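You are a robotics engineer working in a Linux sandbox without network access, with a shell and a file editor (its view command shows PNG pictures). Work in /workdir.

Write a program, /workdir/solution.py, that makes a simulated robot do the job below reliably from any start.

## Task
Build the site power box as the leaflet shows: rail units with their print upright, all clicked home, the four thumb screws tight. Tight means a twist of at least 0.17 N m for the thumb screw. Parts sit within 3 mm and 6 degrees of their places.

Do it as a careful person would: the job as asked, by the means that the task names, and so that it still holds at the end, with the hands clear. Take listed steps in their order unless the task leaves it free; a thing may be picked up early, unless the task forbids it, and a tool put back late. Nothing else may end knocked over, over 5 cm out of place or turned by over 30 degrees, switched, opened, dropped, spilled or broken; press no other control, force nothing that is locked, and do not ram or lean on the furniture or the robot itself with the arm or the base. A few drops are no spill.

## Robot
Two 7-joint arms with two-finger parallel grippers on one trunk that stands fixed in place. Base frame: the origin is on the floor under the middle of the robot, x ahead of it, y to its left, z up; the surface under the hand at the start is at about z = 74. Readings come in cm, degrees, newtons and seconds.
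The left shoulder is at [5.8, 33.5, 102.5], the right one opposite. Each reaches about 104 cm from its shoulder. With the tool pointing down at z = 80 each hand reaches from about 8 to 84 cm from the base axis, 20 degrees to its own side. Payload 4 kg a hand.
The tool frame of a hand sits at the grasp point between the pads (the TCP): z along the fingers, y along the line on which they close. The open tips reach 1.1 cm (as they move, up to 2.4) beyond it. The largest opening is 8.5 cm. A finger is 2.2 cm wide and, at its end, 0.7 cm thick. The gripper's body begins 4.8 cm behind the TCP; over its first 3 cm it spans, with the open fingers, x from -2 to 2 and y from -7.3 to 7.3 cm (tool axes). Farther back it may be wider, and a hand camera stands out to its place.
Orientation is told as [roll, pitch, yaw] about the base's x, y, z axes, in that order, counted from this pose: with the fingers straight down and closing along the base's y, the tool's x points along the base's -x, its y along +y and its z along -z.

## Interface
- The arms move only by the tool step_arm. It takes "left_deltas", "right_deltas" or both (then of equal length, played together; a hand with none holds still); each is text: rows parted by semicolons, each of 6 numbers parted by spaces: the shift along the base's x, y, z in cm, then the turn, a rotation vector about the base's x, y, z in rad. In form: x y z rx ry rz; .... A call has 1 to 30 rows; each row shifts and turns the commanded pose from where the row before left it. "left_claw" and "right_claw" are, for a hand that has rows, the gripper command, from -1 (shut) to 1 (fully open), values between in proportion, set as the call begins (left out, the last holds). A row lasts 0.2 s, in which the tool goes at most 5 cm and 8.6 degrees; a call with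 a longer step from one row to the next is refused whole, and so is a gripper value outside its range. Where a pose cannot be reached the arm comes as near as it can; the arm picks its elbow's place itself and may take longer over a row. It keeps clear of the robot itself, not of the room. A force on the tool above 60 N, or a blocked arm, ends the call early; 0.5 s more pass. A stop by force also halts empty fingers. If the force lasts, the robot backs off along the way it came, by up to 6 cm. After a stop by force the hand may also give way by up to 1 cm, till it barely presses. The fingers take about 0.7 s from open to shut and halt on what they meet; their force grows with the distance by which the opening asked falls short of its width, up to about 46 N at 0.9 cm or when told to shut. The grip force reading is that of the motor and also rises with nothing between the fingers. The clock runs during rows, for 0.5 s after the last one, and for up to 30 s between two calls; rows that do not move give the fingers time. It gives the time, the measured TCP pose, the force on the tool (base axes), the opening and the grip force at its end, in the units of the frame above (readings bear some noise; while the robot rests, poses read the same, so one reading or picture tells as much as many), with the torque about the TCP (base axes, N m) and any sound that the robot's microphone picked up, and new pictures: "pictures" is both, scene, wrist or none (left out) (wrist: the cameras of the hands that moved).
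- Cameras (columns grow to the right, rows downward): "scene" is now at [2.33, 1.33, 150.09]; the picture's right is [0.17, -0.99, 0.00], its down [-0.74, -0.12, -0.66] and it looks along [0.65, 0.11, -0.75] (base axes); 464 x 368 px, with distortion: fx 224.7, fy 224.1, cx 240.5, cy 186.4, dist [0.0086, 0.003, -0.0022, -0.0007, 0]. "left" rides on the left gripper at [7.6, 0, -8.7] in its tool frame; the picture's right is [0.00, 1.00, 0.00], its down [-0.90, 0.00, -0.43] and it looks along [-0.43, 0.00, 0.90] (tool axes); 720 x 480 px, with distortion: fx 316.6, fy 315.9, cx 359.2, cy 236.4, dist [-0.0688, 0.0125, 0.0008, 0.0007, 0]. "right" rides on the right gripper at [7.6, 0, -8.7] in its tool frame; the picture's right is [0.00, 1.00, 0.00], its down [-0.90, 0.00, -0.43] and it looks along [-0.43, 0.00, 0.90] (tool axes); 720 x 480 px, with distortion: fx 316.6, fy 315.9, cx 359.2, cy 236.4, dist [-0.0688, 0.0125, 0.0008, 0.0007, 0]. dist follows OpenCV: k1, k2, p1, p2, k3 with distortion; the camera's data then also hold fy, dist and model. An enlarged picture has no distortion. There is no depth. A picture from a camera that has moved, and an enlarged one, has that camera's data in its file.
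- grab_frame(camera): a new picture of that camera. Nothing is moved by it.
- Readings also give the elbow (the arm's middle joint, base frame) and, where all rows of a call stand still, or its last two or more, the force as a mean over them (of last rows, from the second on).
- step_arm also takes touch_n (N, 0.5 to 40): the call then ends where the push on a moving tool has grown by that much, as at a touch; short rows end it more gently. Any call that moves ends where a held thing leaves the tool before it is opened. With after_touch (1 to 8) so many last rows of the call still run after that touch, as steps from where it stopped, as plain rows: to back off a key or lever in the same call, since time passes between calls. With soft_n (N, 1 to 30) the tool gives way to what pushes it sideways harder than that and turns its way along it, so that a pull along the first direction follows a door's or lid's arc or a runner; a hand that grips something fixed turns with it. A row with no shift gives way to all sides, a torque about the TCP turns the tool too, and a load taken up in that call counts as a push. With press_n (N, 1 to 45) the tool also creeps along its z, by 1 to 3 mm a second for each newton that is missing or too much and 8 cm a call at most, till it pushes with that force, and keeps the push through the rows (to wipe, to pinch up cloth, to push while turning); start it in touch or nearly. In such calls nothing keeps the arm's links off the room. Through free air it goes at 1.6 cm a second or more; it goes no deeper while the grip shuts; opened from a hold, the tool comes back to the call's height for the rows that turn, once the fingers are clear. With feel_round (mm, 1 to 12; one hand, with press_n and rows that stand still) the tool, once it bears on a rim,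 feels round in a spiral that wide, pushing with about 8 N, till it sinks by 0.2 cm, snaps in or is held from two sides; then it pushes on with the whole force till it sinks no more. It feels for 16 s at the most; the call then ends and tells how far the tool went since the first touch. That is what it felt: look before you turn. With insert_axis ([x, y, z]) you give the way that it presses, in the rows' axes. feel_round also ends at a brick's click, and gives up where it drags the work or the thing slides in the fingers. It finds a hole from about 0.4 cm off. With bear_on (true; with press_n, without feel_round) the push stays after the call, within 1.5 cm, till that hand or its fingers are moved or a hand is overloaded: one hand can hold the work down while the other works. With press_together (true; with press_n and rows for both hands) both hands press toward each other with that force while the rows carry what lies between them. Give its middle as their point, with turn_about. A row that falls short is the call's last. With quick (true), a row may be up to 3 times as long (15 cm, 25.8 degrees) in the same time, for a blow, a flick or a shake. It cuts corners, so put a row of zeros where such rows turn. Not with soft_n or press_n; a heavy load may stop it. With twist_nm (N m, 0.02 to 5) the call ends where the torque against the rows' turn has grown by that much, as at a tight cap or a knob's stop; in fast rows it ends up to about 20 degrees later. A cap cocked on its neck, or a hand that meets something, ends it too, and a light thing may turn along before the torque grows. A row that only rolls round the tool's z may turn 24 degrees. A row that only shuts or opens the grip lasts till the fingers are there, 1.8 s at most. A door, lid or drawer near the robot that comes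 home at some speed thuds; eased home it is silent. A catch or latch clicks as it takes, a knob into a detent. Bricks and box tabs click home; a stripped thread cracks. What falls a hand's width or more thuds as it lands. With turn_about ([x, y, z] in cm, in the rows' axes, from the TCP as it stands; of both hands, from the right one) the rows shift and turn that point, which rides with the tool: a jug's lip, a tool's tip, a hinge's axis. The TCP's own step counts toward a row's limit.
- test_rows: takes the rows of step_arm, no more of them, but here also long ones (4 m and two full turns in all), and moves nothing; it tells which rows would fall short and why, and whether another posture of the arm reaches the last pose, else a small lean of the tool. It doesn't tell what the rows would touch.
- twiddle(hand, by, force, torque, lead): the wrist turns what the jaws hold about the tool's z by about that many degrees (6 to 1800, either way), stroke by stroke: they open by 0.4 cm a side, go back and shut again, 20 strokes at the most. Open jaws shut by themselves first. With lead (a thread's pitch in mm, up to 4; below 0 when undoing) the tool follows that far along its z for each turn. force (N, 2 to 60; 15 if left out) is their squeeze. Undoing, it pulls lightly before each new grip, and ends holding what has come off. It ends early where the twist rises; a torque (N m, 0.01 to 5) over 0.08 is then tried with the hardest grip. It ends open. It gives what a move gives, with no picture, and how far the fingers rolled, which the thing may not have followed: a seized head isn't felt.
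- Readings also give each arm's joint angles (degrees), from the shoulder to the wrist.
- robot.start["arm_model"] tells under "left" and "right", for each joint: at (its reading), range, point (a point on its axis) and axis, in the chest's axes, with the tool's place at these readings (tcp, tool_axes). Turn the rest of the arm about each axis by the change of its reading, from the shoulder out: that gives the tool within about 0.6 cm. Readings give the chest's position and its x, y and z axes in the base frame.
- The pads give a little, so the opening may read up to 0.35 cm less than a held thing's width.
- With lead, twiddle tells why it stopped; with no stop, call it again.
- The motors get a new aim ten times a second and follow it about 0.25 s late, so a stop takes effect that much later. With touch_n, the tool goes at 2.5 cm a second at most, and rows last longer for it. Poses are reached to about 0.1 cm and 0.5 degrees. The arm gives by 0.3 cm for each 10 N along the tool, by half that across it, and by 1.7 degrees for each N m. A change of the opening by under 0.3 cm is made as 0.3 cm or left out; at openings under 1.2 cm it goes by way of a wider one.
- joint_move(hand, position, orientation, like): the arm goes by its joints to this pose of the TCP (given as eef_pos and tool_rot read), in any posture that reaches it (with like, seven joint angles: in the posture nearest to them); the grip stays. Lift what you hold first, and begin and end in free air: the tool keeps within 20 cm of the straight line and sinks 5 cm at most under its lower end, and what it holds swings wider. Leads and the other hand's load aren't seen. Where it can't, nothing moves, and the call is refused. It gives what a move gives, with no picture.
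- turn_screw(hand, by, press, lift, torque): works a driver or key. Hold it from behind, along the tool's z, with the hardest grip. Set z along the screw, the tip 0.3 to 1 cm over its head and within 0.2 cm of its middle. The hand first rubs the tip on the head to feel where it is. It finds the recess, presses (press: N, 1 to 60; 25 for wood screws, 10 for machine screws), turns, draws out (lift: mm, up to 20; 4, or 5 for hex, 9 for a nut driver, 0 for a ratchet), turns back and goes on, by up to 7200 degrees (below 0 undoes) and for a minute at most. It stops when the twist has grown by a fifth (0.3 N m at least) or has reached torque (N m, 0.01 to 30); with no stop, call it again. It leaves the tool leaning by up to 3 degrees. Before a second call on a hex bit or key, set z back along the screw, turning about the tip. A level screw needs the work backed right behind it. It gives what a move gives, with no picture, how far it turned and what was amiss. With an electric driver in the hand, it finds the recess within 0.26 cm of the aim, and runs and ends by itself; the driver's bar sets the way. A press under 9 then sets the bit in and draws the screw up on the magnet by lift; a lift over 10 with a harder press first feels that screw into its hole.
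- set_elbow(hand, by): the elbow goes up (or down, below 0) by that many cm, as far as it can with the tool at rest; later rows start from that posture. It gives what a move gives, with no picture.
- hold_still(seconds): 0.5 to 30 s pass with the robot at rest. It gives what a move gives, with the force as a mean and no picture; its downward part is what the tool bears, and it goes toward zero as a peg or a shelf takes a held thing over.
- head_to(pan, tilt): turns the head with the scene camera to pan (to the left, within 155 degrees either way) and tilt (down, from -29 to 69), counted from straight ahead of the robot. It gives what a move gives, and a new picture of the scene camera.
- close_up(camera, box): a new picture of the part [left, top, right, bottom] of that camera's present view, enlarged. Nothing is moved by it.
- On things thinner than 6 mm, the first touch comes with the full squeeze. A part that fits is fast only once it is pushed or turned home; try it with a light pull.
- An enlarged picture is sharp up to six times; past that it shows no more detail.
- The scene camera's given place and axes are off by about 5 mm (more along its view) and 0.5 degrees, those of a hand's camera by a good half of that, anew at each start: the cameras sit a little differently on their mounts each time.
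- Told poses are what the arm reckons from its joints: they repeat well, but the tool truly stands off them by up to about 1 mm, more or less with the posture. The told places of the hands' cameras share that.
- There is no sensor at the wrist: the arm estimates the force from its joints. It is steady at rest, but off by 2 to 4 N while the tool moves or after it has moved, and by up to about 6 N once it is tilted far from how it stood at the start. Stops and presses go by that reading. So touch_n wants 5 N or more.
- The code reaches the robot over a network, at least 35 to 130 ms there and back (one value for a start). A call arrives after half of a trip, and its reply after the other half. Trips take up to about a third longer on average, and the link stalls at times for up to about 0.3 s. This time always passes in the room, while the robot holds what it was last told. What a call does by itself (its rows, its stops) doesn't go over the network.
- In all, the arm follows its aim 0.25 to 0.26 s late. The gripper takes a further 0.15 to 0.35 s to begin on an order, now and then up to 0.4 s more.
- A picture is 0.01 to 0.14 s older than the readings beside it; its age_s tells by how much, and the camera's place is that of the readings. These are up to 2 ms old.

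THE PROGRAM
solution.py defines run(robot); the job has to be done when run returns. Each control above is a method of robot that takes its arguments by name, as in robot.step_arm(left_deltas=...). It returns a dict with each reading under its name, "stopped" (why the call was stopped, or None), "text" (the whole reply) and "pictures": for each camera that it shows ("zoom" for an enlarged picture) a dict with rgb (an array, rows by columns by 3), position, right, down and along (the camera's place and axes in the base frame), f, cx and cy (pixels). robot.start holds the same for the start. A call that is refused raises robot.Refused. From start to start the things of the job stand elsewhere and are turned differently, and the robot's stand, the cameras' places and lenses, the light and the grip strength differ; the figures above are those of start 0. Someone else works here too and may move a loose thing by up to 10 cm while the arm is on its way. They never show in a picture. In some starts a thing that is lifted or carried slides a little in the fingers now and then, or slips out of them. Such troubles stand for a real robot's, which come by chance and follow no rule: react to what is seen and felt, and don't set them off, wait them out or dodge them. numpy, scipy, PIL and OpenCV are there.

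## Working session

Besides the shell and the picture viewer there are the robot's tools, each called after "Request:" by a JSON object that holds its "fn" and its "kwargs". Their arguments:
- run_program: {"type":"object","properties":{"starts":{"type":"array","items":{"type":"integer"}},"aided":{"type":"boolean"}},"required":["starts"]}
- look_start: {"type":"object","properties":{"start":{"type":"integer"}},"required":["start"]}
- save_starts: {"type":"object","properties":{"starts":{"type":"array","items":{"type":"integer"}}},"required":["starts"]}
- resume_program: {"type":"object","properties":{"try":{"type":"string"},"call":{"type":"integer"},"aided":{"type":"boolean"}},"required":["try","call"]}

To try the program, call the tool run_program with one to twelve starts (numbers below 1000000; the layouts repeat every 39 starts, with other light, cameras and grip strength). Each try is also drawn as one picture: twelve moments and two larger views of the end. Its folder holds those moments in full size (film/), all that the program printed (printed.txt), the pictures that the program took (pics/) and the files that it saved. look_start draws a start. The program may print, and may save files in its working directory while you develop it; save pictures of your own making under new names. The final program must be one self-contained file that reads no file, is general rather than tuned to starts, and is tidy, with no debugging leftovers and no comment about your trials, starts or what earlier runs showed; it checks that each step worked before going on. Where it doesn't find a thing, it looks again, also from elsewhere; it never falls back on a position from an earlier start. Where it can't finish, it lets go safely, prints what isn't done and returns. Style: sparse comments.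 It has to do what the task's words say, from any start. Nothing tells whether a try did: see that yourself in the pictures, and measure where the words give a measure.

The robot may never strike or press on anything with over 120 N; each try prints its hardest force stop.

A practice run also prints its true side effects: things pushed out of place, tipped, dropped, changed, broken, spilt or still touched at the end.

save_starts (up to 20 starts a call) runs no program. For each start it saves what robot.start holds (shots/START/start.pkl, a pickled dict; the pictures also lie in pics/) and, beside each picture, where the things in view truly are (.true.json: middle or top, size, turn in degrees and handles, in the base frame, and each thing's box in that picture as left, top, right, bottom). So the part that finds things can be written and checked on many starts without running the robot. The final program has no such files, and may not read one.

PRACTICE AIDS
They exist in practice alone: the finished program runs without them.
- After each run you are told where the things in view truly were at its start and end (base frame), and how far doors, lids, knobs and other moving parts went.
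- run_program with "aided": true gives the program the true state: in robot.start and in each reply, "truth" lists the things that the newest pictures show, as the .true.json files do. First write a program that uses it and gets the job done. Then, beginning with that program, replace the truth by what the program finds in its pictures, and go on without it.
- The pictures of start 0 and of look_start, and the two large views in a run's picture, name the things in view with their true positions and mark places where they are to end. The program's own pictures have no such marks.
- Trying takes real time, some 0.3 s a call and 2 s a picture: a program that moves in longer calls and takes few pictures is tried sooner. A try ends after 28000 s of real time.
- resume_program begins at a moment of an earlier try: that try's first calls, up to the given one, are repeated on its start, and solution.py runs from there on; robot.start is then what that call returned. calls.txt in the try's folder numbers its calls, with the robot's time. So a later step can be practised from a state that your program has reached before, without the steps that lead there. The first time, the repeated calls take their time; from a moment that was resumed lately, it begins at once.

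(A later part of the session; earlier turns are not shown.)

```bash
cd /workdir && ls && ls src my && wc -l src/*
```

```text
my
pics
runs
shots
solution.py
src
start0
my:
b1.py
b2.py
b3.py
b4.py
b5.py
b6.py
b9.py
build.sh
c1.py
c2.py
chains.py
col.npy
d1.py
d2.py
d3.py
dbg.py
drops.py
drops_0.pkl
drops_1.pkl
drops_10.pkl
drops_11.pkl
drops_12.pkl
drops_13.pkl
drops_14.pkl
drops_15.pkl
drops_19.pkl
drops_2.pkl
drops_3.pkl
drops_4.pkl
drops_5.pkl
drops_6.pkl
drops_8.pkl
drops_9.pkl
e1.py
e10.py
e2.py
e4.py
e5.py
e6.py
e7.py
e9.py
ed.py
ends.py
env.py
f.sh
g1.py
g2.py
g3.py
g4.py
gpar.sh
h0.py
h1.py
h2.py
h3.py
h4.py
h5.py
inj.py
inj2.py
inj3.py
j1.py
k1.py
k2.py
k3.py
kin0.py
lab0.pkl
lab10.pkl
lab16.pkl
lab21.pkl
lab27.pkl
lab3.pkl
lab38.pkl
lab7.pkl
leaf0.png
leaf1.png
leaf2.png
lib0.py
m.png
m1.pkl
m1.py
m2.png
m2.py
m3.py
m4.py
m5.py
meas.py
mont.py
p1.py
p2.py
p3.py
p4.py
p5.py
p6.py
p7.py
p8.py
par.sh
q1.py
q2.py
q3.py
q4.py
r9.py
scenes0.png
scenes1.png
scenes2.png
scenes3.png
skim.sh
solution_clean_036.py
solution_clean_039.py
solution_dbg_035.py
src_040
src_old
stateindex.pkl
sum.py
summ.py
t1.py
t2.py
t3.py
t4.py
tw.py
u1.py
u2.py
u3.py
u4.py
u5.py
u6.py
v0.py
v1.py
v2.py
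w1.py
w2.py
w3.py
w9.py
x1.py

src:
00_head.py
05_col.py
10_shape.py
15_parts.py
20_sight.py
30_scene.py
35_room.py
40_arm.py
50_plan.py
60_job.py
   112 src/00_head.py
    61 src/05_col.py
   121 src/10_shape.py
   273 src/15_parts.py
   443 src/20_sight.py
   230 src/30_scene.py
   146 src/35_room.py
   269 src/40_arm.py
   319 src/50_plan.py
   452 src/60_job.py
  2426 total
```

```bash
cd /workdir && cat src/50_plan.py
```

```text
# ---------------------------------------------------------------- planning

ELBOW_ROOM = 14


class Move(NamedTuple):
    """Take a thing with an arm and a grasp, and put it at a place: in an anchor's frame, on the table, or (None) wherever it can go."""
    cost: float
    thing: Thing
    arm: Arm = None
    grasp: Grasp = None
    place: np.ndarray = None
    anchor: Thing = None

    @property
    def goal(self):
        return self.place if self.anchor is None else self.anchor.pose @ self.place

    @property
    def tool(self):
        return self.thing.pose @ self.grasp.tool

    @property
    def viewpoint(self):
        """From where the thing is checked before it is taken; a screw shows best from above."""
        tool = best = self.tool
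        if self.thing.kind is SCREW and (tool @ self.arm.mount)[2, 2] > -0.7:
            best = pose(tool[:3, 3], aligning(tool[:3, 2], -Z) @ tool[:3, :3])
        return self.arm.within_reach(*map(standoff, [best, *glide(best, tool)]))

    @contextmanager
    def shunned_on_failure(self):
        try:
            yield
        except Failed:
            if not self.arm.emptied:
                self.thing.shunned.append((self.arm, self.grasp.family))
            raise


def upright(at):
    return bool(at[2, 2] > 0.9)


def standoff(tool):
    return raised(backed(tool, 3), 5)


class Planner:
    """Finds the next move that brings one thing nearer to its seat; given some leeway for the fingers, it also tries awkward ways."""

    def __init__(self, scene, arms, thing, seat, *ignored, leeway=0.0):
        self.scene, self.arms, self.thing, self.kind, self.seat = scene, arms, thing, thing.kind, seat
        self.leeway, self.steepest = max(leeway, 0.1 * thing.astray), 76 if leeway else 61
        self.bold = self.leeway > 0
        self.grasps, self.relief = grasps_of(thing.kind, self.bold), scene.relief(thing, *ignored)

    def costs(self, at, wanted=True, lift=6.0, ease=45, steepest=None, slant=0.2):
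        """What it costs each arm to hold the thing at a pose with each grasp."""
        tools = at @ self.grasps.tools
        chosen = np.flatnonzero(wanted & (tilt(tools) < (steepest or self.steepest)) & (np.abs(tools[:, 2, 1]) < slant))
        chosen = chosen[has_room(tools[chosen], self.grasps.widths[chosen], self.grasps.openings[chosen], self.relief, self.leeway)]
        costs, tools = np.full((len(self.arms), len(tools)), np.inf), tools[chosen]
        for k, arm in enumerate(self.arms):
            costs[k, chosen] = arm.kinematics.strain(raised(tools[:, None], [0, lift])).mean(1) + (tilt(tools) / ease) ** 2 + 8 * tools[:, 2, 1] ** 2
        return costs

    def leading(self, costs, count):
        """Marks the cheapest few grasps of each family."""
        costs, marked = costs.min(0), np.zeros(costs.shape[1], bool)
        for family in np.unique(self.grasps.families[np.isfinite(costs)]):
            members = np.flatnonzero((self.grasps.families == family) & np.isfinite(costs))
            marked[members[np.argsort(costs[members])[:count]]] = True
        return marked

    @cached_property
    def taking(self):
        tools = standoff(self.thing.pose @ self.grasps.tools)
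        way = [np.minimum(distance(arm.aim, tools) / 8, 1) + np.minimum(angle(arm.aim, tools) / 60, 1) for arm in self.arms]
        lift = self.relief.lacking(self.thing.pose, bulk_points(self.kind), 3) + 1
        costs = self.costs(self.thing.pose, lift=lift, slant=0.72 if self.thing.astray else 0.2) + self.grasps.costs + np.array(way)
        for (arm, family), failures in Counter(self.thing.shunned).items():
            costs[self.arms.index(arm), self.grasps.families == family] += 4 * failures ** 2
        return costs

    def seating(self, place, wanted=True, anchor=None):
        at = (anchor or self.scene.case).pose @ place
        lift = self.relief.lacking(at, bulk_points(self.kind), 2)
        sideways = np.degrees(np.arccos(-(at @ self.grasps.tools @ self.arms[0].mount)[:, 2, 2]))
        unseen = (np.maximum(sideways - 55, 0) / 12) ** 2
        if self.kind is SCREW:
            return self.costs(at, wanted, lift) + unseen + 1.5 * (sideways < 28)
        return self.costs(at, wanted, lift, 18, 31 + 15 * self.bold) + unseen

    def cheapest(self, costs, place, anchor=None):
        arm, grasp = np.unravel_index(costs.argmin(), costs.shape)
        return Move(costs[arm, grasp], self.thing, self.arms[arm], self.grasps[grasp], place, anchor)

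    def direct(self):
        wanted = self.leading(self.taking, 4) if self.kind is SCREW else np.isfinite(self.taking).any(0)
        places = self.seat @ self.kind.same
        return min((self.cheapest(self.taking + self.seating(place, wanted), place, self.scene.case) for place in places), key=lambda m: m.cost)

    def onward(self, rest):
        """For each arm and grasp: the cost of the move after the thing has been put down in a rest."""
        if upright(rest) or self.kind is SCREW:
            wanted = np.abs((rest @ self.grasps.tools)[:, 2, 1]) < 0.2
            return np.min([self.seating(place, wanted) for place in self.seat @ self.kind.same], 0) + self.grasps.costs
        tools = self.kind.rests[0] @ self.grasps.tools
        return np.tile(np.where(tilt(tools) < self.steepest, (tilt(tools) / 45) ** 2 + self.grasps.costs, np.inf), (len(self.arms), 1))

    def free_spots(self, rest, near, spots=None, away=None):
        """Poses on the table with room around them, and what each costs, the handiest first."""
        case = self.scene.case.former if self.scene.case.pose is None else self.scene.case.pose
        if spots is None:
            places = grid(*[middle + np.arange(7 - half, half - 7, 3.5) for middle, half in zip(self.scene.table, TABLE_HALF)], [0])
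            spots = (pose(places)[:, None] @ yawed(heading(case) + np.arange(0, 360, 30)) @ rest).reshape(-1, 4, 4)
        points = apply(spots, bulk_points(self.kind))
        free, roomy = [self.relief.under(points, k).max(1) < TABLE_Z + Relief.MARGINS[k] + 0.05 for k in (2, 3)]
        extra = (distance(spots, near) + distance(spots, case)) / 30 + 1.5 * ~roomy + self.relief.brink(spots) / 4
        if away is not None:
            free &= distance(spots[:, None], away).min(1) > ELBOW_ROOM + 2 + self.kind.shape.radius
        nearest = np.flatnonzero(free)[np.argsort(extra[free])][:1500]
        return spots[nearest], extra[nearest]

    def ways_down(self):
        """The poses in which the thing can be left on the table, each with a penalty: the rests, then the other stances."""
        rests = [(rest, 2 * (not upright(rest))) for rest in self.kind.all_rests]
        return rests + [(stance, 15 - 8 * stance[2, 2]) for stance in self.kind.stances if self.kind is not SCREW]

    def stowing(self):
        """For each grasp: the least penalty with which it lets the thing be put down."""
        bare, least = Relief(self.scene.table, []), np.full(len(self.grasps), 25.0)
        for rest, penalty in self.ways_down():
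            tools = rest @ self.grasps.tools
            chosen = np.flatnonzero((tilt(tools) < 66) & (least > penalty) & np.isfinite(self.taking).any(0))
            least[chosen[has_room(tools[chosen], self.grasps.widths[chosen], self.grasps.openings[chosen], bare, -0.1)]] = penalty
        return least

    def stow(self, arm):
        """Where an arm can set down what it holds: in a rest, else in the most upright stance, else as it hangs from the hand."""
        hanging = self.kind.lowered(pose(rotation=DOWN) @ arm.hold)
        hanging = raised(hanging, max(0, TABLE_Z + 0.3 + fingertip(arm.grasp.width) - (hanging @ inv(arm.hold))[2, 3]))
        moves = []
        for rest, penalty in [*self.ways_down(), (hanging, 25)]:
            spots, extra = self.free_spots(rest, arm.aim)
            tools = spots @ inv(arm.hold)
            costs = extra + penalty + arm.kinematics.strain(raised(tools, 3)) + (tilt(tools) / 45) ** 2 + angle(arm.aim, tools) / 60
            best = np.argsort(costs)[:100]
            best = best[(tilt(tools[best]) < 70) & has_room(tools[best], arm.grasp.width, arm.grasp.opening, self.relief, 0.1)]
            moves += [Move(costs[k], self.thing, arm, arm.grasp, spots[k]) for k in best[:1] if np.isfinite(costs[k])]
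        if not moves:
            raise Failed(f"there is no room for the {self.kind.name}")
        return min(moves, key=lambda m: m.cost)

    def sound(self, rest):
        """The grasps that keep the fingers level and off the table when the thing is in a rest."""
        tips = backed(rest @ self.grasps.tools, -fingertip(self.grasps.widths))
        lowest = tips[:, 2, 3] - 1.1 * np.abs(tips[:, 2, 0]) + self.leeway
        return (tilt(tips) < self.steepest) & (np.abs(tips[:, 2, 1]) < 0.2) & (lowest > TABLE_Z + Relief.MARGINS[0])

    def via(self, rest, spots=None, away=None):
        """The best move to a free spot on the table from which the thing can go on."""
        onward = self.onward(rest)
        spots, extra = self.free_spots(rest, self.thing.pose, spots, away)
        if upright(rest):
            extra = extra + angle(spots[:, None], self.scene.case.pose @ self.kind.same).min(1) / 120
        legs, hopes = [], extra
        for costs in (self.taking, onward):
            costs = np.where(self.sound(rest), costs, np.inf)
            legs.append((costs, self.leading(costs, 8)))
            hope = np.full(len(spots), np.inf)
            for k, arm in enumerate(self.arms):
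                best = np.flatnonzero(self.leading(costs[k:k + 1], 1))
                best = best[np.argsort(costs[k, best])[:8]]
                if len(best) and len(spots):
                    there = raised(spots[:, None] @ self.grasps.tools[best], 4)
                    hope = np.minimum(hope, (arm.kinematics.strain(there) + (tilt(there) / 45) ** 2 + costs[k, best]).min(1))
            hopes = hopes + hope
        best = Move(np.inf, self.thing)
        for k in np.argsort(hopes)[:120]:
            if hopes[k] > best.cost - 0.3 or not np.isfinite(hopes[k]):
                break
            first, second = [costs + self.costs(spots[k], wanted) for costs, wanted in legs]
            best = min(best, self.cheapest(first + second.min() + extra[k], spots[k]), key=lambda m: m.cost)
        return best

    def pinch(self):
        """Lifts the thing out by any nip that there is room for."""
        if not (pinches := pinches_of(self.thing)):
            return None
        self.grasps, itself = Grasps(pinches), Relief(self.scene.table, self.thing.parts)
        passing = has_room(self.thing.pose @ self.grasps.tools, self.grasps.openings, self.grasps.openings, itself)
        return self.cheapest(np.where(passing, self.taking, np.inf), None)

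    def drag(self):
        """Slides the thing under the shut fingertips to the nearest spot at which it can be taken; an upended screw topples as it goes."""
        thing, yaws = self.thing, heading(self.scene.case.pose) + np.arange(0, 360, 30)
        corners = apply(thing.pose, self.kind.shape.corners)
        top = corners[corners[:, 2] > corners[:, 2].max() - 0.05].mean(0)
        yaw, lean, shift = grid(yaws, spaced(-67.5, 67.5, 7.5), [0, -0.7, 0.7]).T
        tips = top + turn("z", yaw) @ X * shift[:, None] + np.outer(1.1 * np.abs(np.sin(np.radians(lean))), Z)
        tools = backed(pose(tips, turn("z", yaw) @ turn("y", lean) @ DOWN), fingertip(0))
        awkward = np.abs(lean) / 10 + 10 * np.abs(np.sin(np.radians(lean)) * (shift + np.sign(lean)))
        skin = self.kind.shape.surface(250)[0]
        skin = skin[self.relief.under(apply(thing.pose, skin), 0) < apply(thing.pose, skin)[:, 2] + 0.2]
        for length in (4,) if thing.upended else (3, 6, 10, 15, 21):
            moves = []
            for towards in turn("z", yaws):
                way = pose(np.outer(spaced(0, length, 1.0), towards @ X))
                on_table = np.all(np.abs(apply(way[-1], top)[:2] - self.scene.table) < TABLE_HALF - 6)
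                if on_table and self.relief.lacking(way[-1 if self.leeway > 0.2 else 1:] @ thing.pose, skin, 0).max() < 0.3:
                    paths, there = way[:, None] @ tools, way[-1] @ thing.pose
                    clear = has_room(paths.reshape(-1, 4, 4), 0.0, 0.0, self.relief, self.leeway).reshape(len(way), -1).all(0)
                    efforts = np.where(clear, [arm.kinematics.strain(paths).max(0) + awkward for arm in self.arms], np.inf)
                    arm, k = np.unravel_index(efforts.argmin(), efforts.shape)
                    if np.isfinite(efforts[arm, k]):
                        lying = pose((top + 2 * towards @ X) * (1, 1, 0), towards @ turn("z", 180)) @ SCREW.rests[1]
                        onward = min(self.costs(lying).min(), 30) if thing.upended else self.costs(there).min()
                        touch = Grasp(inv(thing.pose) @ tools[k], 0.0, 0.0, 0.0, -1)
                        moves.append(Move(efforts[arm, k] + onward, thing, self.arms[arm], touch, there))
            if moves and np.isfinite((best := min(moves, key=lambda m: m.cost)).cost):
                return best
        return Move(np.inf, thing)

    def move(self, earlier=None):
        """Straight to the seat if that can be done well, else by way of the table."""
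        thing, kind = self.thing, self.kind
        if thing.upended:
            return self.drag()
        direct = self.direct() if thing.pose[2, 2] > 0.2 or kind is SCREW else Move(np.inf, thing)
        if direct.cost < 12 + 4 * thing.handled and (thing.oriented or not thing.astray):
            return direct
        if earlier is not None and earlier.anchor is None and earlier.place is not None and earlier.grasp.width:
            again = self.via(kind.settled(earlier.place), earlier.place[None])
            if again.cost < earlier.cost + 2:
                return again
        moves = [direct._replace(cost=direct.cost + 10 * (not thing.oriented))] + ([] if kind is SCREW else [self.via(kind.rests[0])])
        if min(m.cost for m in moves) > 28 and (thing.astray or kind is BUSBAR):
            moves.append(self.cheapest(self.taking + 25 + self.stowing() / 2.5, None))
        elif min(m.cost for m in moves) > 28 and not upright(thing.pose):
            moves.append(self.via(kind.lowered(thing.pose)))
        return min(moves, key=lambda m: m.cost)


def clearing_move(scene, arms, thing, seat, leeway):
    """A move that takes away a neighbour which is in the way of a thing or of its seat, or None."""
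    def possible(without):
        return np.isfinite(Planner(scene, arms, thing, seat, *without, leeway=leeway).move().cost)

    ends = np.array([thing.pose, scene.case.pose @ seat])
    gaps = {t: distance(ends, t.pose).min() - t.kind.shape.radius for t in scene.known if t is not thing and t.kind.holds}
    near = [t for t in sorted(gaps, key=gaps.get)[:5] if gaps[t] < ELBOW_ROOM]
    if possible(near):
        for neighbour in [n for n in near if not possible([t for t in near if t is not n])] or near:
            kind = neighbour.kind
            planner = Planner(scene, arms, neighbour, pose(dict(STEPS)[kind]), leeway=leeway)
            for rest in [kind.rests[0]] * (kind is not SCREW) + [kind.lowered(neighbour.pose)]:
                move = planner.via(rest, away=ends)
                if np.isfinite(move.cost):
                    return move


def next_move(scene, arms, things, seat, earlier=None):
    """The best next move for one of several like things; failing that, one that clears a neighbour away, or pinches or drags a thing free."""
    def choices():
        for leeway in (0.0, 0.1):
            yield [Planner(scene, arms, thing, seat, leeway=leeway).move(earlier) for thing in things]
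            yield from ([clearing_move(scene, arms, thing, seat, leeway)] for thing in things)
        yield [Planner(scene, arms, thing, seat).pinch() for thing in things if len(thing.shunned) < 3]
        yield [Planner(scene, arms, thing, seat).drag() for thing in things if thing.handled < 4]
        yield [Planner(scene, arms, thing, seat, leeway=0.3).move(earlier) for thing in things]
        yield [Planner(scene, arms, thing, seat, leeway=0.3).pinch() for thing in things]
        for leeway in (0.0, 0.45):
            yield [Planner(scene, arms, thing, seat, leeway=leeway).drag() for thing in things]

    for moves in choices():
        if moves := [move for move in moves if move and np.isfinite(move.cost)]:
            return min(moves, key=lambda m: m.cost)
    raise Failed(f"no way to take the {things[0].kind.name}")


def meeting(scene, giver, taker):
    """Where a busbar held edgeways is handed over, with each hand leaning to its own side, and the taker's grasp."""
    relief, held_at, choices = scene.relief(), inv(giver.hold)[0, 3], []
    turns = pose(rotation=(turn("z", [0, 25, -25, 180, 155, 205])[:, None] @ turn("x", [45, -45])).reshape(-1, 3, 3))
    places = (pose(grid(spaced(45, 70, 5), spaced(-15, 15, 5), [TABLE_Z + 13]))[:, None] @ turns).reshape(-1, 4, 4)
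    for flip in (0, 180):
        tips = pose((held_at - np.copysign(5.8, held_at), 0, 0.6), turn("z", flip) @ DOWN)
        grasp, costs = Grasp(backed(tips, fingertip(1.0)), 1.0, 2.6, 0.0, -1), relief.brink(places) / 4
        for arm, tools in ((giver, places @ inv(giver.hold)), (taker, places @ grasp.tool)):
            fine = (tools[:, 1, 2] * arm.kinematics.side < 0) & (tilt(tools) < 60) & (relief.lacking(tools, arm.bulk, 3) < 0)
            costs = costs + np.where(fine, arm.kinematics.strain(tools), np.inf)
        choices.append((costs.min(), places[costs.argmin()], grasp))
    cost, place, grasp = min(choices, key=lambda choice: choice[0])
    if not np.isfinite(cost):
        raise Failed("the hands cannot meet")
    return place, grasp


def best_stroke(scene, arms, screw, seat):
    """An arm and its clockwise stroke about a standing screw, as tool poses in the case's frame; the hand leans if it must."""
    relief, choices = Relief(scene.table, scene.parts(screw)), []
    for arm, lean, height in itertools.product(arms, (0, 15, -15, 30, -30, 45, -45), (2.8, 3.1, 3.4)):
        turns = turn("z", np.arange(0, -540, -7.5)) @ turn("y", lean) @ DOWN
        local = backed(pose(apply(seat, (height + SCREW_TRAVEL) * Z), turns), fingertip(SCREW_HEAD) - 0.8)
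        tools = scene.case.pose @ local
        strain = np.maximum(arm.kinematics.strain(tools), arm.kinematics.strain(raised(tools, 4)))
        for level, points in enumerate(hand_points(SCREW_HEAD + 0.8, SCREW_HEAD + 1)):
            strain[relief.lacking(tools, points, level) > 0] = np.inf
        for count in (7, 10, 13, 19, 25):
            costs = np.lib.stride_tricks.sliding_window_view(strain, count).max(1) + 70 / count + abs(lean) / 12 + 3 * height
            choices.append((costs.min() + (arm is not arms[0]), arm, local[costs.argmin():][:count:1 if lean else 3]))
    cost, arm, stroke = min(choices, key=lambda choice: choice[0])
    if not np.isfinite(cost):
        raise Failed("a thumb screw is out of reach")
    return arm, stroke
```

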